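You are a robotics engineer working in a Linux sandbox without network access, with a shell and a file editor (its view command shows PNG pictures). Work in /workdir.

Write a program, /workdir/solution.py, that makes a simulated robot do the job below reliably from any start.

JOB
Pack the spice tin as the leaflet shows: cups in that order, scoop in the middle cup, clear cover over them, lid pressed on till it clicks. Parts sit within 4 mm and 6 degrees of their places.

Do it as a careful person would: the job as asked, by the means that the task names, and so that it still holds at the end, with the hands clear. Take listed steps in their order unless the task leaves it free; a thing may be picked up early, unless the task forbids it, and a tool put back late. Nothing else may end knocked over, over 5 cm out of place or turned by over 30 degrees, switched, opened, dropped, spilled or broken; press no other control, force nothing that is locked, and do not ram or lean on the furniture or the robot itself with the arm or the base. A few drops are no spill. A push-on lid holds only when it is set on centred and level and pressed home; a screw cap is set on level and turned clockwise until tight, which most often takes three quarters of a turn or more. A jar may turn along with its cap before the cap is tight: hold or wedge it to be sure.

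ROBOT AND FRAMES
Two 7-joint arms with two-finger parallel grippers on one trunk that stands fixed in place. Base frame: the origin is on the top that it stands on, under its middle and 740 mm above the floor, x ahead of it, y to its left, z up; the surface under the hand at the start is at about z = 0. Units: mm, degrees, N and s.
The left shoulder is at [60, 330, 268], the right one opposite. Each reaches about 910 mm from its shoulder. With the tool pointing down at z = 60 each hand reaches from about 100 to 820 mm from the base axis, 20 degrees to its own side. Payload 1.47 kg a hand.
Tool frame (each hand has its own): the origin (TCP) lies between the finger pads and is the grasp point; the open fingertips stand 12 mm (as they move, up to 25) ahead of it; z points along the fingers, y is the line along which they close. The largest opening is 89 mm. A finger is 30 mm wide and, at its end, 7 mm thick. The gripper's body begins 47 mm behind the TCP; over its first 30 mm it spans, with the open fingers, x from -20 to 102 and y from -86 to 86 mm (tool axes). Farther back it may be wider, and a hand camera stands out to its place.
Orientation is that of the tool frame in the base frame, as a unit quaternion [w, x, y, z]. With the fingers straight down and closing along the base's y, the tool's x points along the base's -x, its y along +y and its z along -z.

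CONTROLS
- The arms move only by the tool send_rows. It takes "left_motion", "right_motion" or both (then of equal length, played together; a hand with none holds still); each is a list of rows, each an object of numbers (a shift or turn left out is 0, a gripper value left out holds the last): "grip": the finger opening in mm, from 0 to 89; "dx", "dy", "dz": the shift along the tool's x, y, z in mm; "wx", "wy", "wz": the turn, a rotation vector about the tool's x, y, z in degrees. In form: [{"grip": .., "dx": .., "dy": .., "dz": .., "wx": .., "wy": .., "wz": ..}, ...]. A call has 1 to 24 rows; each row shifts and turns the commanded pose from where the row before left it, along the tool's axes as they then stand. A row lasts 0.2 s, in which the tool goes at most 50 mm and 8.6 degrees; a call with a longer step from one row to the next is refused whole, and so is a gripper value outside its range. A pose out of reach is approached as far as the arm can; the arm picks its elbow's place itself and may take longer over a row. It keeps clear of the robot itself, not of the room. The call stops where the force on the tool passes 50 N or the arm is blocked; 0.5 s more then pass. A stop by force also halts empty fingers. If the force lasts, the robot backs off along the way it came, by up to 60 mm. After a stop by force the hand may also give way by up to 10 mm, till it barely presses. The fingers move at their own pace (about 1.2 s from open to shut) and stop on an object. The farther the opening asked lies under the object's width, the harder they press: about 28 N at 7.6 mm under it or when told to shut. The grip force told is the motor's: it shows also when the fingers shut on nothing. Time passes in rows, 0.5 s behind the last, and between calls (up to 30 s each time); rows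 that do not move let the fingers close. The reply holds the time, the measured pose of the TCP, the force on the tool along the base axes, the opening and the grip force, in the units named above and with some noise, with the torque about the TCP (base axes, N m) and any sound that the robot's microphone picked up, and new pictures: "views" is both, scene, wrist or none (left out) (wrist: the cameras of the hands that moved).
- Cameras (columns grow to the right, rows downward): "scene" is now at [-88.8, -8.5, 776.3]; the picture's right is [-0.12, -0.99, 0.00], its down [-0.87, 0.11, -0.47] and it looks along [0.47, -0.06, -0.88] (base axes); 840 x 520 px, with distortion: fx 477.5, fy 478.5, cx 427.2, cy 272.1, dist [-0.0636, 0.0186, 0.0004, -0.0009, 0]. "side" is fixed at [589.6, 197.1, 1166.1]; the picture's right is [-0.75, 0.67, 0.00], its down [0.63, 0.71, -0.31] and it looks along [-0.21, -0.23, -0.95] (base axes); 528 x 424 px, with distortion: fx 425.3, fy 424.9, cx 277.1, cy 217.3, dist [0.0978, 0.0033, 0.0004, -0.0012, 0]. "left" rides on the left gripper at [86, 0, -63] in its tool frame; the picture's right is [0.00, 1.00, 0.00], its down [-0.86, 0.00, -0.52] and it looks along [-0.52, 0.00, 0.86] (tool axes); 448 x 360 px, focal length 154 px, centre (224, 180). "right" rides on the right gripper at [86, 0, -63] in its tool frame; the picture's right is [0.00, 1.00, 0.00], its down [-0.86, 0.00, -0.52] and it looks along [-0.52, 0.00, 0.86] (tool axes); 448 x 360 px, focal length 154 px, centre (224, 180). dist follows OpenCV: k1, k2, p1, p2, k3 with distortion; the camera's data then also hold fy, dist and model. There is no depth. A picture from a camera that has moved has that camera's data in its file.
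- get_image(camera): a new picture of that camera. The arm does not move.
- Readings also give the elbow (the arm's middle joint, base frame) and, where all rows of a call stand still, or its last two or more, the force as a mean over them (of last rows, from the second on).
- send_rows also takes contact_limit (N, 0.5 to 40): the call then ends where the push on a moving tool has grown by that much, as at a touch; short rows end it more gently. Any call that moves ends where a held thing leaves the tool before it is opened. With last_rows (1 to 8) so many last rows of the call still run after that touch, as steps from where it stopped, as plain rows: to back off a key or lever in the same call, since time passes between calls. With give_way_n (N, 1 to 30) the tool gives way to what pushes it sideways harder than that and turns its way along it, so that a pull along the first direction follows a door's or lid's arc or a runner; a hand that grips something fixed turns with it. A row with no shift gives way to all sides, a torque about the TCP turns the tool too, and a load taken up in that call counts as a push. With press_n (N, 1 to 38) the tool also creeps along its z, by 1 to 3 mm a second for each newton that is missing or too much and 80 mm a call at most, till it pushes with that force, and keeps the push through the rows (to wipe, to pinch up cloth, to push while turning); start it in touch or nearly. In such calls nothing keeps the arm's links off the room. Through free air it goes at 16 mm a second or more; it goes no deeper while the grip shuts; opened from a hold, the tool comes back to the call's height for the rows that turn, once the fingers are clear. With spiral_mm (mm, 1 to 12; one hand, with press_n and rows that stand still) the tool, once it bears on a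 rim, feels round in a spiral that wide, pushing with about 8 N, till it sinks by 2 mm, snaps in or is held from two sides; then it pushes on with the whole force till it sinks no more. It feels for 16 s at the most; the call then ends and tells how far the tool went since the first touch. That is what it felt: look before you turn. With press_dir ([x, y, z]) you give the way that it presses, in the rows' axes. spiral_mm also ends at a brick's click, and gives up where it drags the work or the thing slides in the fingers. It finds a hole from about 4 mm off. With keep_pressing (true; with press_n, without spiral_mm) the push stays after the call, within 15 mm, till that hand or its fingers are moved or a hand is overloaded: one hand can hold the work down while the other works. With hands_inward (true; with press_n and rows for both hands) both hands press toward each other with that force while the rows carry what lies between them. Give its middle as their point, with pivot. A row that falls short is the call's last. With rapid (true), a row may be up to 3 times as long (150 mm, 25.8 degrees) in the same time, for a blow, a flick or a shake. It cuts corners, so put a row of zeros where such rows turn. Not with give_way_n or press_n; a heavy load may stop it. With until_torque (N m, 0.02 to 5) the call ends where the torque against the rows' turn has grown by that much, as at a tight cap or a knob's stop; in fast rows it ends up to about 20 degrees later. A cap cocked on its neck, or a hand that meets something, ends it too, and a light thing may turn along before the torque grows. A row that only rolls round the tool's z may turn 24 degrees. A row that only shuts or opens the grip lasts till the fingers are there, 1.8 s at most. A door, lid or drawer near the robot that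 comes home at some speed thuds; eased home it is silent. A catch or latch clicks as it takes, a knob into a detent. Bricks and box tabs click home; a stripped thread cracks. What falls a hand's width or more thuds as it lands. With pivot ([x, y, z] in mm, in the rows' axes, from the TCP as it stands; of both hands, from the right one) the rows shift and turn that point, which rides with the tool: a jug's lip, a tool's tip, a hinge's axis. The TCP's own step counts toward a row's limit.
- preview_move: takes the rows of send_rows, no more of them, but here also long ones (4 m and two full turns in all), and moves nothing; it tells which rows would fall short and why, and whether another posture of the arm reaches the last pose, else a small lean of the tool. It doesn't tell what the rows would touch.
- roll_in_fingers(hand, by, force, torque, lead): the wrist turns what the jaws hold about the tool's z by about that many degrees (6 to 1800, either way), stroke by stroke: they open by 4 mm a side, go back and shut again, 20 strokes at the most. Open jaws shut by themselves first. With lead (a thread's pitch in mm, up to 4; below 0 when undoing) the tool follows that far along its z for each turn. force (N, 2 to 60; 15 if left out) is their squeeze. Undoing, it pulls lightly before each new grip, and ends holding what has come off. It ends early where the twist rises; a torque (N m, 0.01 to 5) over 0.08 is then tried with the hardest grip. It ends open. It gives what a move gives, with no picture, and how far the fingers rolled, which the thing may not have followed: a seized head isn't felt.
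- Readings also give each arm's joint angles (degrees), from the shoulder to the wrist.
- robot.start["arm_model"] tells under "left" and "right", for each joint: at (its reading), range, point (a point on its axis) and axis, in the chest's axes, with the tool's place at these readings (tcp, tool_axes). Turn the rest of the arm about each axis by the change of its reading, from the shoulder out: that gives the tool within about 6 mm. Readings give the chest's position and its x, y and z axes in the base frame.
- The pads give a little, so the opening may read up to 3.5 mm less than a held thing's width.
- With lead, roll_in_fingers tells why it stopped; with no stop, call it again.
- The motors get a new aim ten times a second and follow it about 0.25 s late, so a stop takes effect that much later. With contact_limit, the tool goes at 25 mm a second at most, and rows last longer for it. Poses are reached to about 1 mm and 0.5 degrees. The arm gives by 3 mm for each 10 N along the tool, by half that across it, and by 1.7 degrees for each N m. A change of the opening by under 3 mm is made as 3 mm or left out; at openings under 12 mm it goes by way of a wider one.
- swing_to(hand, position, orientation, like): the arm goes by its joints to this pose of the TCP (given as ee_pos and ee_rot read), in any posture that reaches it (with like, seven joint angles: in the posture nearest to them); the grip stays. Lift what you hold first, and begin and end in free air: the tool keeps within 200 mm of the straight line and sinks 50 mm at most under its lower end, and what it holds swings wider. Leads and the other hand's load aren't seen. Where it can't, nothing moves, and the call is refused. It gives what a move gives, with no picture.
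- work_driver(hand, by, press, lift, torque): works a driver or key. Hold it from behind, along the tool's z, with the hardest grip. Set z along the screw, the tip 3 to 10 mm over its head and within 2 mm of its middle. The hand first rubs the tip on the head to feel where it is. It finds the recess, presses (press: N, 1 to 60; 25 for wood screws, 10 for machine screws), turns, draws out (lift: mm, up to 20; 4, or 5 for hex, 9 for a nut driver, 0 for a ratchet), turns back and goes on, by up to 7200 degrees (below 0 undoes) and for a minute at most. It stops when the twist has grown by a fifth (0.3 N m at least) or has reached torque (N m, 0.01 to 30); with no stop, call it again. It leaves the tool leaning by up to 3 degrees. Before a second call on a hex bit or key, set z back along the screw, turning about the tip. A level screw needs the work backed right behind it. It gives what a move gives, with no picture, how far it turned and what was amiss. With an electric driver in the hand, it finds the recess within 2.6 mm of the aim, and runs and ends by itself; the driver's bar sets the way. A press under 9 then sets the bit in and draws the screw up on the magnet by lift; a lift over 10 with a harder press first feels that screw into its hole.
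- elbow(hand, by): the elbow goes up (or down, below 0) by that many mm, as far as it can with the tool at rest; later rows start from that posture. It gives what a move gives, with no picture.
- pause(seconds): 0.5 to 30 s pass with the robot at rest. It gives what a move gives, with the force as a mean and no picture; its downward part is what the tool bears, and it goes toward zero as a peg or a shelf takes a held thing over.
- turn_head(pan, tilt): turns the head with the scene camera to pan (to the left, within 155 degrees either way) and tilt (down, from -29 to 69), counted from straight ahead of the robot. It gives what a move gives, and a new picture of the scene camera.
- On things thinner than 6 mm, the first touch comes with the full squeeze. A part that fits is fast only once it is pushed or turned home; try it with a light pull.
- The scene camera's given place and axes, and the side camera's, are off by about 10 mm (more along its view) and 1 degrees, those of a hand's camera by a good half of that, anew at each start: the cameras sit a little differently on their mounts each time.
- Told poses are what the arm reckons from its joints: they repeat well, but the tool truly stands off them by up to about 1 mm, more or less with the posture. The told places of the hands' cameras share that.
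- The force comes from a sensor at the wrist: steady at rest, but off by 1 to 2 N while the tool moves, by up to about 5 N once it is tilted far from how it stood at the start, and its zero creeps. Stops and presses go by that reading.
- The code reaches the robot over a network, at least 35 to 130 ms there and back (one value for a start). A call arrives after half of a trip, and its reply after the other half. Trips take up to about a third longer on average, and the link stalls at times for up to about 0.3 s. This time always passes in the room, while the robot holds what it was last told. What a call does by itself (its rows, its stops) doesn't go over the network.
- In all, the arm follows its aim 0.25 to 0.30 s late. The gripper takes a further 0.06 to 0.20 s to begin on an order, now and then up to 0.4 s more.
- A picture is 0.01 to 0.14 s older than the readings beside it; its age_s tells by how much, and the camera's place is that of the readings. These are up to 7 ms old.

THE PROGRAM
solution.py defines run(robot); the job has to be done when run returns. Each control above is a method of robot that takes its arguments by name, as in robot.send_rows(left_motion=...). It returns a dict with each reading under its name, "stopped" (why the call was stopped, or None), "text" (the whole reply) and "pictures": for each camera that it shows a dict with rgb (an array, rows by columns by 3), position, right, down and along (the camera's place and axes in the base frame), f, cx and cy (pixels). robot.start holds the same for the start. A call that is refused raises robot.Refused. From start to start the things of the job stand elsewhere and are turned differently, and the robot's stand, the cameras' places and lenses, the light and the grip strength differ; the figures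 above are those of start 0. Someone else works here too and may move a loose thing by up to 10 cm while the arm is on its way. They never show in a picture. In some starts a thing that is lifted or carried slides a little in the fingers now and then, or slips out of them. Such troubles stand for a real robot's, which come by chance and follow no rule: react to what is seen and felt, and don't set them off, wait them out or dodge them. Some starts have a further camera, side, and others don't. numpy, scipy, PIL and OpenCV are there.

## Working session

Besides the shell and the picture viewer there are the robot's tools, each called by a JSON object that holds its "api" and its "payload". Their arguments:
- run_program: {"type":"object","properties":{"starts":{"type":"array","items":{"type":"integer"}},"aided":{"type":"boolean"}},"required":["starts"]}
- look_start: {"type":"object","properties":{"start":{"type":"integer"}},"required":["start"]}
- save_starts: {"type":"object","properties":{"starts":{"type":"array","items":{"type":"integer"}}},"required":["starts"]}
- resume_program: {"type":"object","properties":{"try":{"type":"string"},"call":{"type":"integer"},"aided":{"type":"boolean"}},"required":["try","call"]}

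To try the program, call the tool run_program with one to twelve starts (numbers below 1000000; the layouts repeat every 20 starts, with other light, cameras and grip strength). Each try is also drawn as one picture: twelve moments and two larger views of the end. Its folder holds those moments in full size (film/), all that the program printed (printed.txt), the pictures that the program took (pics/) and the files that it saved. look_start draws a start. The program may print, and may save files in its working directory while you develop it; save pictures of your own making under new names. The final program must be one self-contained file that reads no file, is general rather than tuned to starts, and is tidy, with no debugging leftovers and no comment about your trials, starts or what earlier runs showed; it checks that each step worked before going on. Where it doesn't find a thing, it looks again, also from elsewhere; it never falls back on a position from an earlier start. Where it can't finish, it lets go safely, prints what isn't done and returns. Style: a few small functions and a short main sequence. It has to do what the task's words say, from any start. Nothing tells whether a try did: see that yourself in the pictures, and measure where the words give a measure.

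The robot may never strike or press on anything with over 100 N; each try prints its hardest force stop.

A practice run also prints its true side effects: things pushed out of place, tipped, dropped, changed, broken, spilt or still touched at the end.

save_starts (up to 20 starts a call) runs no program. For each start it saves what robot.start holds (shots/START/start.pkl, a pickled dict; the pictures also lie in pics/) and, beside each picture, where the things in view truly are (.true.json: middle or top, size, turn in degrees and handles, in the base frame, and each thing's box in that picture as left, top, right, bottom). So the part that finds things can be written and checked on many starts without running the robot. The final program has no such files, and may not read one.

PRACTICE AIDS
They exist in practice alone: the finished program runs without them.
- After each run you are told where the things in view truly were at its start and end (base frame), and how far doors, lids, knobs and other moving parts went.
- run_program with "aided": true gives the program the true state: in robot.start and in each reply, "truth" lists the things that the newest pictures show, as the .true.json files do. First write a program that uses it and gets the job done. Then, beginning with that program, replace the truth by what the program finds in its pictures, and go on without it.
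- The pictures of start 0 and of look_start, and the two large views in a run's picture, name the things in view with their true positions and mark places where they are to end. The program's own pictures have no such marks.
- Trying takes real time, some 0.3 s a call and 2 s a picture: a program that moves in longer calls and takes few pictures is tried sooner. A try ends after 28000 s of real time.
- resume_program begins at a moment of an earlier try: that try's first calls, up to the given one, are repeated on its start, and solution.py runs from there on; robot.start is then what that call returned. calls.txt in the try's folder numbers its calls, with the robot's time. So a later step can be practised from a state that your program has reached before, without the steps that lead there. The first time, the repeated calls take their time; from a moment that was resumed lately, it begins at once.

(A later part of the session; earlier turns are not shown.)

{"api": "run_program", "payload": {"starts": [40,41,42,44,46,48,50,51,52,53,54,59], "aided": true}}

```text
start 40: the program ran to its end; ended at 536 s after 428 calls; force stops 0; side effects: none; picture: runs/022_start40/film.png
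truly, at the start (base frame, mm): round spice tin middle [366.0, -75.0, 24.0], turned -102.0 degrees; turmeric cup middle [183.0, -229.0, 20.0], turned -16.0 degrees; chilli powder cup middle [129.0, -114.0, 20.0], turned -146.0 degrees; mustard seed cup middle [171.0, -409.0, 20.0], turned 69.0 degrees; urad dal cup middle [343.0, 134.0, 20.0], turned 117.0 degrees; cumin seed cup middle [322.0, -301.0, 20.0], turned -79.0 degrees; fennel seed cup middle [154.0, 257.0, 20.0], turned 45.0 degrees; red lentil cup middle [432.0, 103.0, 20.0], turned -178.0 degrees; brass spice scoop middle [555.0, -297.0, 6.0], turned -157.0 degrees; clear inner cover middle [483.0, 371.0, 8.0], turned -44.0 degrees; spice tin lid middle [432.0, -475.0, 24.0], turned -20.0 degrees; leaflet middle [623.0, -42.0, 133.0], turned -81.0 degrees
truly, at the end (base frame, mm): round spice tin middle [364.0, -75.0, 24.0], turned -102.0 degrees; turmeric cup middle [364.0, -75.0, 24.0], turned -13.0 degrees; chilli powder cup middle [421.0, -75.0, 24.0], turned -147.0 degrees; mustard seed cup middle [393.0, -26.0, 24.0], turned -43.0 degrees; urad dal cup middle [336.0, -24.0, 24.0], turned 121.0 degrees; cumin seed cup middle [306.0, -75.0, 24.0], turned -78.0 degrees; fennel seed cup middle [334.0, -125.0, 24.0], turned 50.0 degrees; red lentil cup middle [392.0, -126.0, 24.0], turned -177.0 degrees; brass spice scoop middle [364.0, -73.0, 36.0], turned -93.0 degrees; clear inner cover middle [363.0, -75.0, 52.0], turned -43.0 degrees; spice tin lid middle [364.0, -75.0, 63.0], turned -22.0 degrees
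#136  cumin has left the fingers.
#226  mustard has left the fingers.
#390  lid has left the fingers.
#428 GOOD len 1.4, fen 1.3, cum 0.5, ura 1.4, mus 0.8, chi 0.5, tur 0.0, sco 2.0 -3deg, cov 1.0, lid 0.0 turn 0
END t 536 cpu 14.5

start 41: the program ran to its end; ended at 472 s after 350 calls; force stops 0; side effects: none; picture: runs/022_start41/film.png
truly, at the start (base frame, mm): round spice tin middle [374.0, 82.0, 24.0], turned -78.0 degrees; turmeric cup middle [249.0, -82.0, 20.0], turned -117.0 degrees; chilli powder cup middle [312.0, 287.0, 20.0], turned -72.0 degrees; mustard seed cup middle [212.0, 90.0, 20.0], turned 42.0 degrees; urad dal cup middle [470.0, 318.0, 20.0], turned 80.0 degrees; cumin seed cup middle [412.0, -80.0, 20.0], turned 163.0 degrees; fennel seed cup middle [119.0, 184.0, 20.0], turned 42.0 degrees; red lentil cup middle [205.0, 364.0, 20.0], turned -72.0 degrees; brass spice scoop middle [269.0, -170.0, 6.0], turned 148.0 degrees; clear inner cover middle [408.0, 606.0, 8.0], turned -21.0 degrees; spice tin lid middle [497.0, -353.0, 24.0], turned -130.0 degrees; leaflet middle [645.0, 98.0, 133.0], turned -89.0 degrees
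truly, at the end (base frame, mm): round spice tin middle [371.0, 80.0, 24.0], turned -78.0 degrees; turmeric cup middle [372.0, 81.0, 24.0], turned -115.0 degrees; chilli powder cup middle [430.0, 81.0, 24.0], turned -131.0 degrees; mustard seed cup middle [400.0, 131.0, 24.0], turned 41.0 degrees; urad dal cup middle [342.0, 131.0, 24.0], turned 79.0 degrees; cumin seed cup middle [314.0, 80.0, 24.0], turned 161.0 degrees; fennel seed cup middle [341.0, 30.0, 24.0], turned 42.0 degrees; red lentil cup middle [400.0, 31.0, 24.0], turned -72.0 degrees; brass spice scoop middle [372.0, 81.0, 36.0], turned -89.0 degrees; clear inner cover middle [370.0, 81.0, 52.0], turned -20.0 degrees; spice tin lid middle [371.0, 80.0, 63.0], turned -131.0 degrees
#350 GOOD len 0.8, fen 1.3, cum 0.5, ura 1.2, mus 1.2, chi 1.8, tur 1.4, sco 1.3 +1deg, cov 1.4, lid 0.0 turn 0
END t 472 cpu 12.2

start 42: the program ran to its end; ended at 447 s after 354 calls; force stops 0; side effects: none; picture: runs/022_start42/film.png
truly, at the start (base frame, mm): round spice tin middle [340.0, 200.0, 24.0], turned -90.0 degrees; turmeric cup middle [477.0, 6.0, 20.0], turned -129.0 degrees; chilli powder cup middle [142.0, 497.0, 20.0], turned 6.0 degrees; mustard seed cup middle [308.0, 58.0, 20.0], turned 173.0 degrees; urad dal cup middle [222.0, 359.0, 20.0], turned -26.0 degrees; cumin seed cup middle [495.0, 154.0, 20.0], turned 86.0 degrees; fennel seed cup middle [388.0, 428.0, 20.0], turned -58.0 degrees; red lentil cup middle [504.0, 497.0, 20.0], turned 1.0 degrees; brass spice scoop middle [378.0, -23.0, 6.0], turned 101.0 degrees; clear inner cover middle [447.0, 675.0, 8.0], turned -160.0 degrees; spice tin lid middle [376.0, -274.0, 24.0], turned -51.0 degrees; leaflet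 middle [655.0, 217.0, 133.0], turned -91.0 degrees
truly, at the end (base frame, mm): round spice tin middle [339.0, 197.0, 24.0], turned -90.0 degrees; turmeric cup middle [339.0, 197.0, 24.0], turned -129.0 degrees; chilli powder cup middle [398.0, 197.0, 24.0], turned 4.0 degrees; mustard seed cup middle [368.0, 246.0, 24.0], turned 172.0 degrees; urad dal cup middle [311.0, 248.0, 24.0], turned -27.0 degrees; cumin seed cup middle [282.0, 197.0, 24.0], turned 53.0 degrees; fennel seed cup middle [310.0, 147.0, 24.0], turned -59.0 degrees; red lentil cup middle [368.0, 148.0, 24.0], turned 0.0 degrees; brass spice scoop middle [341.0, 197.0, 36.0], turned -93.0 degrees; clear inner cover middle [339.0, 196.0, 52.0], turned -154.0 degrees; spice tin lid middle [339.0, 197.0, 63.0], turned -53.0 degrees
#354 GOOD len 0.8, fen 0.3, cum 0.5, ura 1.4, mus 0.8, chi 1.5, tur 0.0, sco 2.5 -3deg, cov 1.0, lid 0.0 turn 0
END t 447 cpu 12.7

start 44: the program ran to its end; ended at 488 s after 369 calls; force stops 0; side effects: none; picture: runs/022_start44/film.png
truly, at the start (base frame, mm): round spice tin middle [215.0, 41.0, 24.0], turned -92.0 degrees; turmeric cup middle [451.0, -85.0, 20.0], turned 52.0 degrees; chilli powder cup middle [433.0, 328.0, 20.0], turned 159.0 degrees; mustard seed cup middle [228.0, -125.0, 20.0], turned 37.0 degrees; urad dal cup middle [199.0, 252.0, 20.0], turned -21.0 degrees; cumin seed cup middle [395.0, 117.0, 20.0], turned -154.0 degrees; fennel seed cup middle [327.0, 227.0, 20.0], turned 3.0 degrees; red lentil cup middle [366.0, 20.0, 20.0], turned -128.0 degrees; brass spice scoop middle [379.0, -82.0, 6.0], turned 116.0 degrees; clear inner cover middle [239.0, 496.0, 8.0], turned -165.0 degrees; spice tin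 lid middle [493.0, -368.0, 24.0], turned -154.0 degrees; leaflet middle [627.0, 134.0, 133.0], turned -83.0 degrees
truly, at the end (base frame, mm): round spice tin middle [215.0, 38.0, 24.0], turned -92.0 degrees; turmeric cup middle [215.0, 37.0, 24.0], turned 55.0 degrees; chilli powder cup middle [272.0, 36.0, 24.0], turned 102.0 degrees; mustard seed cup middle [244.0, 88.0, 24.0], turned 34.0 degrees; urad dal cup middle [187.0, 87.0, 24.0], turned -34.0 degrees; cumin seed cup middle [157.0, 38.0, 24.0], turned -154.0 degrees; fennel seed cup middle [187.0, -13.0, 24.0], turned 6.0 degrees; red lentil cup middle [244.0, -12.0, 24.0], turned -142.0 degrees; brass spice scoop middle [215.0, 39.0, 36.0], turned -89.0 degrees; clear inner cover middle [215.0, 37.0, 52.0], turned -162.0 degrees; spice tin lid middle [215.0, 38.0, 63.0], turned -156.0 degrees
#148  fingers meet something beside the urad.
#369 GOOD len 0.3, fen 1.4, cum 0.5, ura 1.1, mus 0.3, chi 2.1, tur 1.0, sco 1.0 +1deg, cov 1.0, lid 0.0 turn 0
END t 488 cpu 13.3

start 46: the program ran to its end; ended at 564 s after 462 calls; force stops 0; side effects: none; picture: runs/022_start46/film.png
truly, at the start (base frame, mm): round spice tin middle [384.0, 35.0, 24.0], turned 16.0 degrees; turmeric cup middle [172.0, -38.0, 20.0], turned -26.0 degrees; chilli powder cup middle [277.0, 492.0, 20.0], turned 30.0 degrees; mustard seed cup middle [230.0, 66.0, 20.0], turned -177.0 degrees; urad dal cup middle [456.0, 318.0, 20.0], turned -64.0 degrees; cumin seed cup middle [272.0, -153.0, 20.0], turned 140.0 degrees; fennel seed cup middle [362.0, 360.0, 20.0], turned 24.0 degrees; red lentil cup middle [162.0, 279.0, 20.0], turned -82.0 degrees; brass spice scoop middle [156.0, -255.0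, 6.0], turned 64.0 degrees; clear inner cover middle [494.0, 565.0, 8.0], turned -160.0 degrees; spice tin lid middle [492.0, -286.0, 24.0], turned 163.0 degrees
truly, at the end (base frame, mm): round spice tin middle [379.0, 28.0, 24.0], turned 15.0 degrees; turmeric cup middle [381.0, 29.0, 24.0], turned -26.0 degrees; chilli powder cup middle [438.0, 29.0, 24.0], turned -78.0 degrees; mustard seed cup middle [409.0, 78.0, 24.0], turned -146.0 degrees; urad dal cup middle [352.0, 80.0, 24.0], turned -63.0 degrees; cumin seed cup middle [323.0, 30.0, 24.0], turned 139.0 degrees; fennel seed cup middle [351.0, -20.0, 24.0], turned 54.0 degrees; red lentil cup middle [409.0, -22.0, 24.0], turned -83.0 degrees; brass spice scoop middle [381.0, 30.0, 36.0], turned -90.0 degrees; clear inner cover middle [380.0, 29.0, 52.0], turned -162.0 degrees; spice tin lid middle [379.0, 28.0, 63.0], turned 164.0 degrees
#56  left hand did not get through.
#114  fennel has been moved.
#462 GOOD len 1.3, fen 1.9, cum 2.5, ura 2.8, mus 1.3, chi 1.8, tur 2.2, sco 2.8 +0deg, cov 1.4, lid 0.0 turn 0
END t 564 cpu 13.2

start 48: the program ran to its end; ended at 520 s after 401 calls; force stops 0; side effects: none; picture: runs/022_start48/film.png
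truly, at the start (base frame, mm): round spice tin middle [211.0, 93.0, 24.0], turned 1.0 degrees; turmeric cup middle [443.0, -119.0, 20.0], turned 75.0 degrees; chilli powder cup middle [59.0, 213.0, 20.0], turned -155.0 degrees; mustard seed cup middle [375.0, 20.0, 20.0], turned -144.0 degrees; urad dal cup middle [487.0, 299.0, 20.0], turned 155.0 degrees; cumin seed cup middle [382.0, 126.0, 20.0], turned 136.0 degrees; fennel seed cup middle [312.0, 283.0, 20.0], turned 168.0 degrees; red lentil cup middle [150.0, 456.0, 20.0], turned 11.0 degrees; brass spice scoop middle [182.0, -152.0, 6.0], turned -25.0 degrees; clear inner cover middle [521.0, 453.0, 8.0], turned 83.0 degrees; spice tin lid middle [420.0, -326.0, 24.0], turned 146.0 degrees; leaflet middle [646.0, 80.0, 133.0], turned -89.0 degrees
truly, at the end (base frame, mm): round spice tin middle [211.0, 93.0, 24.0], turned 1.0 degrees; turmeric cup middle [443.0, -119.0, 20.0], turned 75.0 degrees; chilli powder cup middle [59.0, 213.0, 20.0], turned -155.0 degrees; mustard seed cup middle [375.0, 20.0, 20.0], turned -144.0 degrees; urad dal cup middle [511.0, 310.0, 20.0], turned 121.0 degrees; cumin seed cup middle [152.0, 93.0, 24.0], turned 72.0 degrees; fennel seed cup middle [182.0, 43.0, 24.0], turned 166.0 degrees; red lentil cup middle [240.0, 44.0, 24.0], turned 11.0 degrees; brass spice scoop middle [182.0, -152.0, 6.0], turned -25.0 degrees; clear inner cover middle [521.0, 453.0, 8.0], turned 83.0 degrees; spice tin lid middle [420.0, -326.0, 24.0], turned 146.0 degrees
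#133  cumin has left the fingers.
#173  urad has left the fingers.
#191  urad does not sit right in the fingers.
#393  urad has left the fingers.
#396 Giving up, as the urad does not get to its place. Not packed: urad, mustard, chilli, turmeric, scoop, cover, lid.
#401 BAD len 0.8, fen 0.3, cum 1.5, ura 368.8 z-4, mus 182.7 z-4, chi 241.4 z-4, tur 314.3 z-4, sco 252.9 z-30 +65deg, cov 475.1 z-44, lid 468.2 z-40 turn 0
END t 520 cpu 12.8

start 50: the program ran to its end; ended at 736 s after 640 calls; force stops 0; side effects: none; picture: runs/022_start50/film.png
truly, at the start (base frame, mm): round spice tin middle [324.0, -58.0, 24.0], turned -82.0 degrees; turmeric cup middle [133.0, -131.0, 20.0], turned -154.0 degrees; chilli powder cup middle [147.0, -34.0, 20.0], turned 49.0 degrees; mustard seed cup middle [273.0, -307.0, 20.0], turned 43.0 degrees; urad dal cup middle [85.0, 83.0, 20.0], turned -4.0 degrees; cumin seed cup middle [407.0, -260.0, 20.0], turned 173.0 degrees; fennel seed cup middle [237.0, 180.0, 20.0], turned 48.0 degrees; red lentil cup middle [23.0, 213.0, 20.0], turned 49.0 degrees; brass spice scoop middle [165.0, -316.0, 6.0], turned 160.0 degrees; clear inner cover middle [342.0, 384.0, 8.0], turned -129.0 degrees; spice tin lid middle [407.0, -525.0, 24.0], turned -140.0 degrees; leaflet middle [573.0, -63.0, 133.0], turned -93.0 degrees
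truly, at the end (base frame, mm): round spice tin middle [316.0, -68.0, 24.0], turned -82.0 degrees; turmeric cup middle [317.0, -66.0, 24.0], turned -156.0 degrees; chilli powder cup middle [374.0, -67.0, 24.0], turned 108.0 degrees; mustard seed cup middle [345.0, -17.0, 24.0], turned 30.0 degrees; urad dal cup middle [286.0, -16.0, 24.0], turned -80.0 degrees; cumin seed cup middle [260.0, -66.0, 24.0], turned -141.0 degrees; fennel seed cup middle [287.0, -117.0, 24.0], turned 49.0 degrees; red lentil cup middle [347.0, -116.0, 24.0], turned 49.0 degrees; brass spice scoop middle [317.0, -66.0, 36.0], turned -91.0 degrees; clear inner cover middle [317.0, -68.0, 52.0], turned -129.0 degrees; spice tin lid middle [316.0, -67.0, 64.0], turned -138.0 degrees
#332  cover has left the fingers.
#369  cover is no longer there.
#483  cover does not show through the lid.
#636 Giving up, as the lid does not get to its place. Not packed: lid.
#640 GOOD len 2.9, fen 0.8, cum 2.5, ura 2.5, mus 1.2, chi 1.1, tur 2.2, sco 2.3 -1deg, cov 1.0, lid 1.0 turn 0
END t 736 cpu 38.2

start 51: the program ran to its end; ended at 478 s after 364 calls; force stops 0; side effects: none; picture: runs/022_start51/film.png
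truly, at the start (base frame, mm): round spice tin middle [289.0, 55.0, 24.0], turned -87.0 degrees; turmeric cup middle [126.0, -86.0, 20.0], turned 67.0 degrees; chilli powder cup middle [135.0, 123.0, 20.0], turned 114.0 degrees; mustard seed cup middle [190.0, -209.0, 20.0], turned -155.0 degrees; urad dal cup middle [44.0, 193.0, 20.0], turned -83.0 degrees; cumin seed cup middle [262.0, -364.0, 20.0], turned -59.0 degrees; fennel seed cup middle [443.0, 200.0, 20.0], turned -105.0 degrees; red lentil cup middle [264.0, 328.0, 20.0], turned -153.0 degrees; brass spice scoop middle [310.0, -83.0, 6.0], turned -78.0 degrees; clear inner cover middle [377.0, 470.0, 8.0], turned 0.0 degrees; spice tin lid middle [508.0, -295.0, 24.0], turned -100.0 degrees; leaflet middle [603.0, 76.0, 133.0], turned -90.0 degrees
truly, at the end (base frame, mm): round spice tin middle [288.0, 53.0, 24.0], turned -87.0 degrees; turmeric cup middle [288.0, 53.0, 24.0], turned 66.0 degrees; chilli powder cup middle [343.0, 53.0, 24.0], turned 114.0 degrees; mustard seed cup middle [317.0, 104.0, 24.0], turned -154.0 degrees; urad dal cup middle [260.0, 102.0, 24.0], turned -87.0 degrees; cumin seed cup middle [230.0, 53.0, 24.0], turned -57.0 degrees; fennel seed cup middle [258.0, 4.0, 24.0], turned -104.0 degrees; red lentil cup middle [318.0, 4.0, 24.0], turned -154.0 degrees; brass spice scoop middle [287.0, 54.0, 36.0], turned -92.0 degrees; clear inner cover middle [287.0, 52.0, 52.0], turned 0.0 degrees; spice tin lid middle [288.0, 53.0, 63.0], turned -100.0 degrees
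#364 GOOD len 1.5, fen 1.5, cum 0.5, ura 1.1, mus 1.2, chi 2.5, tur 0.0, sco 1.2 -2deg, cov 1.4, lid 0.0 turn 0
END t 478 cpu 13.0

start 52: the program ran to its end; ended at 550 s after 425 calls; force stops 0; side effects: none; picture: runs/022_start52/film.png
truly, at the start (base frame, mm): round spice tin middle [339.0, 8.0, 24.0], turned -86.0 degrees; turmeric cup middle [177.0, 69.0, 20.0], turned -70.0 degrees; chilli powder cup middle [368.0, 231.0, 20.0], turned -123.0 degrees; mustard seed cup middle [168.0, -43.0, 20.0], turned 91.0 degrees; urad dal cup middle [333.0, 343.0, 20.0], turned -147.0 degrees; cumin seed cup middle [383.0, -157.0, 20.0], turned -12.0 degrees; fennel seed cup middle [216.0, 181.0, 20.0], turned -121.0 degrees; red lentil cup middle [247.0, 265.0, 20.0], turned 91.0 degrees; brass spice scoop middle [248.0, -274.0, 6.0], turned 121.0 degrees; clear inner cover middle [402.0, 518.0, 8.0], turned 106.0 degrees; spice tin lid middle [396.0, -364.0, 24.0], turned 93.0 degrees; leaflet middle [653.0, -38.0, 133.0], turned -89.0 degrees
truly, at the end (base frame, mm): round spice tin middle [335.0, 3.0, 24.0], turned -85.0 degrees; turmeric cup middle [336.0, 4.0, 24.0], turned -69.0 degrees; chilli powder cup middle [392.0, 5.0, 24.0], turned -167.0 degrees; mustard seed cup middle [364.0, 54.0, 24.0], turned 89.0 degrees; urad dal cup middle [307.0, 53.0, 24.0], turned -146.0 degrees; cumin seed cup middle [276.0, 2.0, 24.0], turned -7.0 degrees; fennel seed cup middle [307.0, -47.0, 24.0], turned -119.0 degrees; red lentil cup middle [366.0, -46.0, 24.0], turned 71.0 degrees; brass spice scoop middle [336.0, 4.0, 36.0], turned -88.0 degrees; clear inner cover middle [335.0, 4.0, 52.0], turned 106.0 degrees; spice tin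 lid middle [335.0, 3.0, 63.0], turned 92.0 degrees
#106  fennel has left the fingers.
#282  fingers have missed the scoop.
#425 GOOD len 2.4, fen 0.8, cum 1.8, ura 0.8, mus 1.2, chi 2.1, tur 1.4, sco 1.2 +2deg, cov 1.0, lid 0.0 turn 0
END t 549 cpu 13.9

start 53: the program ran to its end; ended at 797 s after 739 calls; force stops 0; side effects: none; picture: runs/022_start53/film.png
truly, at the start (base frame, mm): round spice tin middle [387.0, 59.0, 24.0], turned 13.0 degrees; turmeric cup middle [128.0, 26.0, 20.0], turned 133.0 degrees; chilli powder cup middle [283.0, 305.0, 20.0], turned -82.0 degrees; mustard seed cup middle [425.0, -256.0, 20.0], turned 22.0 degrees; urad dal cup middle [119.0, 241.0, 20.0], turned 163.0 degrees; cumin seed cup middle [113.0, -172.0, 20.0], turned -161.0 degrees; fennel seed cup middle [490.0, 273.0, 20.0], turned 152.0 degrees; red lentil cup middle [209.0, 136.0, 20.0], turned 120.0 degrees; brass spice scoop middle [189.0, -170.0, 6.0], turned 25.0 degrees; clear inner cover middle [380.0, 501.0, 8.0], turned -126.0 degrees; spice tin lid middle [352.0, -471.0, 24.0], turned -98.0 degrees; leaflet middle [646.0, -25.0, 133.0], turned -88.0 degrees
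truly, at the end (base frame, mm): round spice tin middle [387.0, 59.0, 24.0], turned 13.0 degrees; turmeric cup middle [128.0, 26.0, 20.0], turned 133.0 degrees; chilli powder cup middle [283.0, 305.0, 20.0], turned -82.0 degrees; mustard seed cup middle [425.0, -256.0, 20.0], turned 22.0 degrees; urad dal cup middle [119.0, 241.0, 20.0], turned 163.0 degrees; cumin seed cup middle [113.0, -172.0, 20.0], turned -161.0 degrees; fennel seed cup middle [329.0, 43.0, 30.0], turned 175.0 degrees; red lentil cup middle [416.0, 8.0, 24.0], turned 180.0 degrees; brass spice scoop middle [189.0, -170.0, 6.0], turned 25.0 degrees; clear inner cover middle [380.0, 501.0, 8.0], turned -126.0 degrees; spice tin lid middle [352.0, -471.0, 24.0], turned -98.0 degrees
#83  fennel has left the fingers.
#191  fennel is nowhere to be seen.
#736 Giving up, as the fennel does not get to its place. Not packed: fennel, cumin, urad, mustard, chilli, turmeric, scoop, cover, lid.
#739 BAD len 1.2, fen 44.7 z-5, cum 316.6 z-4, ura 273.3 z-4, mus 364.9 z-4, chi 294.3 z-4, tur 261.1 z-4, sco 317.8 z-30 +115deg, cov 442.1 z-44, lid 531.2 z-40 turn 0
END t 796 cpu 35.8

start 54: the program ran to its end; ended at 410 s after 331 calls; force stops 0; side effects: none; picture: runs/022_start54/film.png
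truly, at the start (base frame, mm): round spice tin middle [353.0, -220.0, 24.0], turned -88.0 degrees; turmeric cup middle [410.0, -383.0, 20.0], turned 25.0 degrees; chilli powder cup middle [468.0, -17.0, 20.0], turned -97.0 degrees; mustard seed cup middle [299.0, -406.0, 20.0], turned -177.0 degrees; urad dal cup middle [183.0, -80.0, 20.0], turned 140.0 degrees; cumin seed cup middle [141.0, -174.0, 20.0], turned 1.0 degrees; fennel seed cup middle [343.0, -42.0, 20.0], turned -153.0 degrees; red lentil cup middle [345.0, 139.0, 20.0], turned -43.0 degrees; brass spice scoop middle [267.0, -565.0, 6.0], turned 180.0 degrees; clear inner cover middle [197.0, 149.0, 8.0], turned -177.0 degrees; spice tin lid middle [483.0, -641.0, 24.0], turned -60.0 degrees; leaflet middle [636.0, -121.0, 133.0], turned -85.0 degrees
truly, at the end (base frame, mm): round spice tin middle [348.0, -223.0, 24.0], turned -89.0 degrees; turmeric cup middle [349.0, -223.0, 24.0], turned 25.0 degrees; chilli powder cup middle [407.0, -225.0, 24.0], turned -68.0 degrees; mustard seed cup middle [377.0, -173.0, 24.0], turned -175.0 degrees; urad dal cup middle [321.0, -174.0, 24.0], turned 122.0 degrees; cumin seed cup middle [291.0, -222.0, 24.0], turned 47.0 degrees; fennel seed cup middle [320.0, -272.0, 24.0], turned -152.0 degrees; red lentil cup middle [377.0, -274.0, 24.0], turned -37.0 degrees; brass spice scoop middle [348.0, -223.0, 36.0], turned -89.0 degrees; clear inner cover middle [348.0, -223.0, 52.0], turned -178.0 degrees; spice tin lid middle [348.0, -223.0, 63.0], turned -61.0 degrees
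#331 GOOD len 1.2, fen 1.1, cum 1.1, ura 1.9, mus 0.3, chi 2.5, tur 1.0, sco 0.2 +1deg, cov 0.0, lid 0.0 turn 0
END t 410 cpu 12.5

start 59: the program ran to its end; ended at 738 s after 596 calls; force stops 0; side effects: none; picture: runs/022_start59/film.png
truly, at the start (base frame, mm): round spice tin middle [334.0, 197.0, 24.0], turned -2.0 degrees; turmeric cup middle [129.0, 38.0, 20.0], turned 107.0 degrees; chilli powder cup middle [282.0, 336.0, 20.0], turned 89.0 degrees; mustard seed cup middle [334.0, -65.0, 20.0], turned -30.0 degrees; urad dal cup middle [205.0, 351.0, 20.0], turned 94.0 degrees; cumin seed cup middle [168.0, 226.0, 20.0], turned -90.0 degrees; fennel seed cup middle [144.0, 508.0, 20.0], turned -55.0 degrees; red lentil cup middle [409.0, 359.0, 20.0], turned -116.0 degrees; brass spice scoop middle [205.0, -166.0, 6.0], turned 1.0 degrees; clear inner cover middle [443.0, 609.0, 8.0], turned -29.0 degrees; spice tin lid middle [614.0, -117.0, 24.0], turned -30.0 degrees; leaflet middle [620.0, 242.0, 133.0], turned -95.0 degrees
truly, at the end (base frame, mm): round spice tin middle [331.0, 199.0, 24.0], turned -2.0 degrees; turmeric cup middle [329.0, 199.0, 24.0], turned 105.0 degrees; chilli powder cup middle [391.0, 199.0, 24.0], turned 14.0 degrees; mustard seed cup middle [360.0, 250.0, 24.0], turned -30.0 degrees; urad dal cup middle [303.0, 251.0, 24.0], turned 95.0 degrees; cumin seed cup middle [273.0, 199.0, 24.0], turned -87.0 degrees; fennel seed cup middle [302.0, 147.0, 24.0], turned -53.0 degrees; red lentil cup middle [360.0, 147.0, 24.0], turned -84.0 degrees; brass spice scoop middle [331.0, 202.0, 36.0], turned -93.0 degrees; clear inner cover middle [332.0, 198.0, 52.0], turned -27.0 degrees; spice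 tin lid middle [331.0, 199.0, 63.0], turned -30.0 degrees
#93  lentil does not come over its place.
#162  lentil does not go in.
#220  lentil has been moved.
#596 GOOD len 2.2, fen 2.2, cum 0.5, ura 2.3, mus 1.2, chi 2.5, tur 2.0, sco 3.0 -3deg, cov 1.4, lid 0.0 turn 0
END t 738 cpu 21.6
```

```bash
cd /workdir && N() { grep -v "  follow.*]  miss" runs/022_start$1/notes.txt | sed 's/array//g; s/  */ /g' | cut -c1-170; }; echo 48; N 48 | sed -n '/#16[0-9] /,/#240 /p' | head -50; echo 50; N 50 | sed -n '/#47[0-9] /,$p' | head -40
```

```text
48
 208.2 #160 tin tin (([-0. , 0.1, 0. , 0. ]), ([0.2, 0.1, 0. , 0. ])) 0
 208.2 #160 sight cumin True [152.9 93.7 4. 0. ] err [0.9 0.7 0. 0. ] tilt 0 off place [-0.6 0.6 0. 0. ]
 211.4 #163 sight urad True [488.6 299. 0. 0. ] err [1.6 0. 0. 0. ] tilt 0
 211.4 #164 PLAN urad left 55.5 [488.6 299. 53.7 -60. 0. ] [182.2 142.9 111.7 -60. 0. ] packs
 214.9 #167 sight urad True [487.9 297.9 0. 0. ] err [ 0.9 -1.1 0. 0. ] tilt 0
 216.4 #169 sight urad True [487.8 297.4 0. 0. ] err [ 0.8 -1.6 0. 0. ] tilt 0
 220.3 #171 grip 43.5 55.5
 221.8 #172 STOPPED stopped in row 5 (left hand): the held thing left the tool; the commanded pose is now the measured one [487.9, 297.2, 111.3] [252.4, -620.1, 379.9]
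 222.8 #173 follow left [487.8 297.4 111.7 -60. 0. ] FAILED miss [ 0.1 -0.2 -0.5] 43.3
 222.8 #173 PRINT Trying again, as the urad has left the fingers.
 225.3 #175 grip 53.3 53.3
 227.8 #179 sight urad True [489.1 299.9 0. 0.2] err [ 0.1 -1.1 0. 0. ] tilt 0
 227.8 #180 PLAN urad left 55.5 [489.1 299.9 53.7 -59.8 0. ] [182.2 142.9 111.7 -60. 0. ] packs
 229.6 #183 sight urad True [489.1 300.2 0. 0.2] err [ 0.1 -0.8 0. 0. ] tilt 0
 231.2 #185 sight urad True [489. 300. 0. 0.2] err [ 0. -1. 0. 0.] tilt 0
 235.0 #187 grip 43.5 55.5
 240.5 #191 tin tin (([-0.6, 0.3, 0. , 0. ]), ([-0.6, 0.2, 0. , 0. ])) 0
 240.5 #191 held urad None 2
 240.5 #191 PRINT Trying again, as the urad does not sit right in the fingers.
 253.6 #197 follow left [489. 300. 49. -59.8 0. ] FAILED miss [ 0.4 -0.8 5.1] 55.1
 253.6 #197 lower urad -5 0.11 [-0.4, 0.1, 0.0] [-0.04, -0.06, 0.02]
 255.2 #198 grip 62.1 62.2
 261.4 #203 tin tin (([0.2, 0.1, 0. , 0. ]), ([ 0.7, -0.2, 0. , 0. ])) 0
 262.5 #204 grip 98.1 88.1
 266.7 #208 sight urad True [489.9 300.1 0. 0.1] err [ 0.9 -0.9 0. 0. ] tilt 0
 266.7 #209 PLAN urad left 55.5 [489.9 300.1 53.7 -59.9 0. ] [182.4 142.9 111.7 -60. 0. ] packs
 268.5 #212 sight urad True [489.6 300.1 0. 0.1] err [ 0.6 -0.9 0. 0. ] tilt 0
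 270.0 #214 sight urad True [489.8 299.8 0. 0.1] err [ 0.8 -1.2 0. 0. ] tilt 0
 273.9 #216 grip 43.5 54.8
 279.5 #220 tin tin (([-0.3, -0.4, 0. , 0. ]), ([-0.5, -0.5, 0. , 0. ])) 0
 279.5 #220 held urad None 0
 279.5 #220 PRINT Trying again, as the urad does not sit right in the fingers.
 292.5 #226 follow left [489.8 299.8 48.7 -59.9 0. ] FAILED miss [ 0.7 -0.4 5. ] 54.8
 292.5 #226 lower urad -5 0.01 [0.5, 0.1, -0.3] [-0.01, 0.05, 0.02]
 293.6 #227 grip 61.8 61.4
 299.8 #232 tin tin (([-0.1, 0. , 0. , 0. ]), ([0.3, 0.4, 0. , 0. ])) 0
 300.9 #233 grip 97.7 87.7
 305.1 #237 sight urad True [490.9 299.8 0. 0.2] err [ 0.9 -1.2 0. 0. ] tilt 0
 305.1 #238 PLAN urad left 55.5 [490.9 299.8 53.7 -59.8 0. ] [182.2 142.8 111.7 -60. 0. ] packs
 307.0 #241 sight urad True [491. 299.6 0. 0.2] err [ 1. -1.4 0. 0. ] tilt 0
 308.5 #243 sight urad True [490.9 299.3 0. 0.2] err [ 0.9 -1.7 0. 0. ] tilt 0
 312.0 #245 grip 43.5 54.8
 317.6 #249 tin tin (([-0.9, 0.2, 0. , 0. ]), ([-0.9, 0.1, 0. , 0. ])) 0
 317.6 #249 held urad None 0
 317.6 #249 PRINT Trying again, as the urad does not sit right in the fingers.
 330.7 #255 follow left [490.9 299.3 48.4 -59.8 0. ] FAILED miss [ 0.3 -0.3 5.1] 54.8
 330.7 #255 lower urad -5 0.1 [0.0, -0.3, 0.2] [0.04, -0.01, 0.0]
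 331.8 #256 grip 61.8 61.4
 338.1 #261 tin tin (([ 0.1, -0.2, 0. , 0. ]), ([ 1. , -0.3, 0. , 0. ])) 0
 339.1 #262 grip 97.7 87.7
50
 568.8 #471 sight lid True [315.7 -68.3 39.5 0. ] err [ 0.7 -1.3 -0.5 0. ] tilt 0 off place [-3.8 -3.7 0. 0. ]
 568.8 #472 PLAN lid right 27.5 [315.7 -68.3 96.3 -60. 0. ] [319.6 -64.6 128.8 -60. 0. ] packs
 570.3 #475 sight lid True [315.8 -68.1 39.5 0. ] err [ 0.8 -1.1 -0.5 0. ] tilt 0 off place [-3.8 -3.6 0. 0. ]
 571.6 #477 sight lid True [315.6 -67.9 39.5 0. ] err [ 0.6 -0.9 -0.5 0. ] tilt 0 off place [-4. -3.3 0. 0. ]
 575.1 #479 grip 15.5 27.6
 577.8 #483 PRINT Trying again, as the cover does not show through the lid.
 585.0 #488 follow right [315.6 -67.9 51.5 -60. 0. ] FAILED miss [-0.2 -0.1 44.7] 27.6
 585.0 #488 lower lid -5 39.7 [-0.4, 0.0, -10.1] [-0.02, -0.04, 0.0]
 586.2 #489 grip 41.6 41.6
 590.5 #494 tin tin (([ 4.8, -0.8, 0. , 0. ]), ([ 0.3, -5.2, 0. , 0. ])) 0
 591.4 #495 grip 98.4 88.4
 593.7 #499 FALLEN lid True [316.4 -68.8 41.2 0.5] [316. -68. 40. 0.] 0
 593.7 #499 sight lid True [316.4 -68.8 41.2 0.5] err [ 0.4 -0.8 1.2 0. ] tilt 0 off place [-3.5 0.9 1.7 0.5]
 593.7 #500 PLAN lid right 27.5 [316.4 -68.8 98. -59.5 0. ] [319.8 -69.8 128.8 -60. 0. ] packs
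 598.3 #503 sight lid True [316.7 -69.3 41.2 0.5] err [ 0.7 -1.3 1.2 0. ] tilt 0 off place [-3.1 0.4 1.7 0.5]
 599.6 #505 sight lid True [316.4 -68.9 41.2 0.5] err [ 0.4 -0.9 1.2 0. ] tilt 0 off place [-3.4 0.9 1.7 0.5]
 603.1 #507 grip 15.5 27.6
 605.8 #511 PRINT Trying again, as the cover does not show through the lid.
 612.9 #516 follow right [316.4 -68.9 51.6 -59.5 0. ] FAILED miss [-0.4 -0.1 46.4] 27.6
 612.9 #516 lower lid -5 41.42 [-0.3, -0.3, -9.6] [-0.01, -0.08, -0.01]
 614.1 #517 grip 41.6 42.0
 617.8 #522 tin tin (([5.3, 1. , 0. , 0. ]), ([0.5, 2.7, 0. , 0. ])) 0
 618.7 #523 grip 97.6 87.6
 621.0 #527 FALLEN lid True [316.4 -68.6 40.8 0.4] [316. -68. 40. 0.] 0
 621.0 #527 sight lid True [316.4 -68.6 40.8 0.4] err [ 0.4 -0.6 0.8 0. ] tilt 0 off place [-4. -1.6 1.3 0.4]
 621.0 #528 PLAN lid right 27.5 [316.4 -68.6 97.6 -59.6 0. ] [320.3 -67. 128.8 -60. 0. ] packs
 625.3 #531 sight lid True [316.1 -69. 40.8 0.4] err [ 0.1 -1. 0.8 0. ] tilt 0 off place [-4.3 -2. 1.3 0.4]
 626.6 #533 sight lid True [316.1 -67.9 40.8 0.4] err [0.1 0.1 0.8 0. ] tilt 0 off place [-4.3 -0.9 1.3 0.4]
 630.1 #535 grip 15.5 27.6
 632.8 #539 PRINT Trying again, as the cover does not show through the lid.
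 639.7 #544 follow right [316.1 -67.9 51.7 -59.6 0. ] FAILED miss [ 0.1 0.3 46.7] 27.6
 639.7 #544 lower lid -5 41.7 [-0.3, 0.5, -10.4] [-0.08, -0.05, 0.0]
 640.9 #545 grip 41.6 42.0
 644.6 #550 tin tin (([-1. , -4.3, 0. , 0. ]), ([-5.3, -5.2, 0. , 0. ])) 0
 645.5 #551 grip 98.0 88.0
 647.8 #555 FALLEN lid True [317.1 -68. 41.4 0.8] [317. -67. 40. 0.] 0
 647.8 #555 sight lid True [317.1 -68. 41.4 0.8] err [ 0.1 -1. 1.4 0. ] tilt 0 off place [2.1 4.2 1.9 0.8]
 647.8 #556 PLAN lid right 27.5 [317.1 -68. 98.1 -59.2 0. ] [315. -72.3 128.8 -60. 0. ] packs
 652.1 #559 sight lid True [317.4 -68.6 41.4 0.8] err [ 0.4 -1.6 1.4 0. ] tilt 0 off place [2.4 3.6 1.9 0.8]
 653.4 #561 sight lid True [317.4 -68.4 41.4 0.8] err [ 0.4 -1.4 1.4 0. ] tilt 0 off place [2.4 3.9 1.9 0.8]
```

```bash
cd /workdir && grep -h " press \| lower cover\| lower lid\|HEARD" runs/022_start{40,41,46,52,54}/notes.txt | sed 's/  */ /g' | cut -c1-260
```

```text
 447.4 #363 lower cover 39 48.0 [-0.7, -0.2, 0.0] [0.05, -0.04, 0.02]
 458.8 #364 press {'press_n': 5, 'spiral_mm': 4} [364.8, -72.2, 74.6] [-0.1, -0.6, -0.1] 17.2 stopped in row 4 (left hand): it sank and bears again, or is held from two sides; the commanded pose is now the measured one ['the left tool went since the first touc
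 461.0 #365 press {'press_n': 1, 'give_way_n': 1} [365.3, -72.7, 74.6] [0.1, -0.8, 0.3] 17.2 None []
 508.7 #412 lower lid 34.5 48.8 [-0.1, -0.1, -1.9] [0.01, 0.0, 0.0]
 516.2 #413 press {'press_n': 5, 'spiral_mm': 4} [365.2, -73.4, 96.1] [-0.3, 0.1, -1.4] 28.1 stopped in row 4 (right hand): it sank and bears again, or is held from two sides; the commanded pose is now the measured one ['the right tool went since the first tou
 518.4 #414 press {'press_n': 1, 'give_way_n': 1} [365.3, -73.2, 96.3] [0.0, 0.2, -1.9] 28.1 None []
 522.4 #416 HEARD snap
 522.4 #416 press {'press_n': 24, 'give_way_n': 2} [364.9, -72.8, 90.8] [-2.0, -0.8, 21.8] 27.6 None []
 524.6 #417 press {'press_n': 1, 'give_way_n': 1} [363.6, -73.6, 91.1] [0.2, 0.9, 0.1] 27.6 None []
 388.8 #303 lower cover 39 47.7 [0.0, -0.3, -1.1] [0.04, 0.0, 0.0]
 400.4 #304 press {'press_n': 5, 'spiral_mm': 4} [371.5, 83.4, 74.9] [0.6, -0.3, -0.2] 17.3 stopped in row 4 (left hand): it sank and bears again, or is held from two sides; the commanded pose is now the measured one ['the left tool went since the first touch:
 402.6 #305 press {'press_n': 1, 'give_way_n': 1} [371.6, 83.3, 74.9] [0.3, 0.1, -0.1] 17.3 None []
 437.0 #334 lower lid 34.5 47.7 [0.5, 0.0, -2.2] [0.0, 0.08, 0.01]
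 451.3 #335 press {'press_n': 5, 'spiral_mm': 4} [372.0, 84.2, 96.4] [1.7, -0.4, -1.5] 27.6 stopped in row 4 (right hand): it sank and bears again, or is held from two sides; the commanded pose is now the measured one ['the right tool went since the first touc
 453.5 #336 press {'press_n': 1, 'give_way_n': 1} [372.1, 84.1, 96.5] [0.8, -0.1, -2.3] 27.6 None []
 457.6 #338 HEARD snap
 457.6 #338 press {'press_n': 24, 'give_way_n': 2} [372.9, 84.0, 92.2] [-0.2, -0.1, 20.6] 27.6 None []
 459.9 #339 press {'press_n': 1, 'give_way_n': 1} [371.7, 82.4, 92.2] [0.8, 0.2, 0.2] 27.6 None []
 404.9 #334 lower cover 39 46.1 [0.0, 0.5, 0.2] [0.0, 0.04, -0.03]
 423.9 #357 lower cover 39 45.0 [0.5, -2.6, 0.0] [0.03, -0.02, 0.0]
 456.1 #385 lower lid 34.5 43.5 [0.3, 0.1, -2.1] [-0.04, 0.05, -0.02]
 459.1 #386 press {'press_n': 24, 'give_way_n': 2} [384.6, 32.4, 96.3] [0.2, 0.5, 21.4] 27.7 None []
 462.1 #387 press {'press_n': 34, 'give_way_n': 2} [384.5, 32.6, 91.4] [-1.5, -0.7, 33.0] 27.7 None []
 464.2 #388 press {'press_n': 1, 'give_way_n': 1} [382.2, 30.3, 92.1] [2.0, 2.5, 0.6] 27.7 None []
 485.4 #414 lower lid 34.5 47.6 [0.1, 0.4, -2.3] [-0.05, 0.02, -0.02]
 493.8 #415 press {'press_n': 5, 'spiral_mm': 4} [382.0, 31.4, 95.7] [0.8, 1.2, -1.7] 27.7 stopped in row 4 (right hand): it sank and bears again, or is held from two sides; the commanded pose is now the measured one ['the right tool went since the first touch
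 496.0 #416 press {'press_n': 1, 'give_way_n': 1} [382.0, 31.4, 95.6] [0.5, 1.0, -0.9] 27.7 None []
 500.0 #418 press {'press_n': 24, 'give_way_n': 2} [382.5, 31.5, 94.6] [-0.8, -0.5, 21.1] 27.7 None []
 502.9 #419 press {'press_n': 34, 'give_way_n': 2} [382.4, 31.8, 91.4] [-1.7, -1.7, 33.9] 27.7 None []
 505.1 #420 press {'press_n': 1, 'give_way_n': 1} [379.6, 29.0, 92.3] [1.6, 1.5, 0.1] 27.7 None []
 526.7 #446 lower lid 34.5 44.5 [0.2, 0.5, -2.3] [-0.07, 0.03, -0.01]
 544.1 #447 press {'press_n': 5, 'spiral_mm': 4} [381.8, 28.7, 95.6] [1.5, 0.7, 3.7] 27.7 None ['the right tool went since the first touch: [1.7, -4.0, -4.5]']
 546.3 #448 press {'press_n': 1, 'give_way_n': 1} [382.1, 29.5, 96.0] [-0.3, -1.1, 0.2] 27.7 None []
 550.3 #450 HEARD snap
 550.3 #450 press {'press_n': 24, 'give_way_n': 2} [382.1, 29.1, 93.9] [-1.9, -2.4, 23.4] 27.7 None []
 552.5 #451 press {'press_n': 1, 'give_way_n': 1} [379.5, 26.7, 93.8] [0.3, 0.9, 0.2] 27.7 None []
 456.2 #352 lower cover 39 46.1 [0.5, -0.5, 0.3] [0.13, 0.1, 0.0]
 488.4 #380 lower lid 34.5 48.4 [-0.2, 0.8, -2.0] [-0.13, -0.02, -0.01]
 497.6 #381 press {'press_n': 5, 'spiral_mm': 4} [340.5, 7.0, 96.9] [-0.9, 1.5, -1.3] 27.6 stopped in row 4 (right hand): it sank and bears again, or is held from two sides; the commanded pose is now the measured one ['the right tool went since the first touch
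 499.8 #382 press {'press_n': 1, 'give_way_n': 1} [340.6, 7.3, 96.9] [-0.7, 1.1, -1.6] 27.6 None []
 503.8 #384 press {'press_n': 24, 'give_way_n': 2} [340.1, 7.5, 92.2] [-2.1, -0.3, 22.1] 27.6 None []
 507.1 #385 press {'press_n': 34, 'give_way_n': 2} [340.2, 7.3, 91.8] [-0.8, 1.1, 33.8] 27.6 None []
 509.3 #386 press {'press_n': 1, 'give_way_n': 1} [336.5, 4.3, 92.5] [0.2, 2.1, -1.5] 27.6 None []
 532.4 #412 lower lid 34.5 40.1 [-0.1, -1.4, -2.2] [-0.25, -0.05, 0.01]
 535.5 #413 HEARD snap
 535.5 #413 press {'press_n': 24, 'give_way_n': 2} [336.8, 4.9, 91.0] [-0.2, 0.3, 20.3] 27.6 None []
 537.7 #414 press {'press_n': 1, 'give_way_n': 1} [335.0, 2.4, 91.1] [0.3, 3.9, -1.1] 27.6 None []
 347.8 #289 lower cover 39 45.5 [0.0, -0.1, -1.0] [0.01, -0.01, 0.01]
 378.6 #315 lower lid 34.5 48.1 [1.0, 0.4, -2.2] [-0.05, 0.15, 0.0]
 391.4 #316 press {'press_n': 5, 'spiral_mm': 4} [352.4, -221.9, 96.5] [0.0, 0.4, -2.1] 27.5 stopped in row 4 (right hand): it sank and bears again, or is held from two sides; the commanded pose is now the measured one ['the right tool went since the first tou
 393.6 #317 press {'press_n': 1, 'give_way_n': 1} [352.4, -221.8, 96.4] [-0.1, 0.4, -0.4] 27.5 None []
 397.5 #319 HEARD snap
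 397.5 #319 press {'press_n': 24, 'give_way_n': 2} [351.9, -221.7, 94.7] [-1.1, -0.4, 23.6] 27.5 None []
 399.8 #320 press {'press_n': 1, 'give_way_n': 1} [348.9, -223.0, 94.5] [0.8, 0.6, -0.3] 27.5 None []
```

```bash
cd /workdir; ls; ls dev; cat dev/build.sh; wc -l dev/p_*.py
```

```text
dev
pics
runs
shots
solution.py
start0
view
build.sh
common.py
cupstat.py
data.py
dstat.py
ed.py
inject.py
lib0.py
logs.py
mkscoop.py
mont.py
old
p_arm.py
p_debug.py
p_find.py
p_head.py
p_plan.py
p_see.py
p_task.py
s1.py
s10.py
s11.py
s12.py
s13.py
s2.py
s3.py
s4.py
s5.py
s6.py
s7.py
s8.py
s9.py
t_end.py
t_lid.py
t_slip.py
v0.py
vis.py
x_reach.py
x_rel.py
#!/bin/bash
cd /workdir/dev
cat p_head.py p_see.py p_arm.py p_plan.py p_find.py p_task.py > ../solution.py
[ "$1" = debug ] && cat p_debug.py >> ../solution.py
python -c "exec(open('/workdir/solution.py').read())" && wc -l ../solution.py
  149 dev/p_arm.py
  136 dev/p_debug.py
  173 dev/p_find.py
   56 dev/p_head.py
  175 dev/p_plan.py
  177 dev/p_see.py
  185 dev/p_task.py
 1051 total
```

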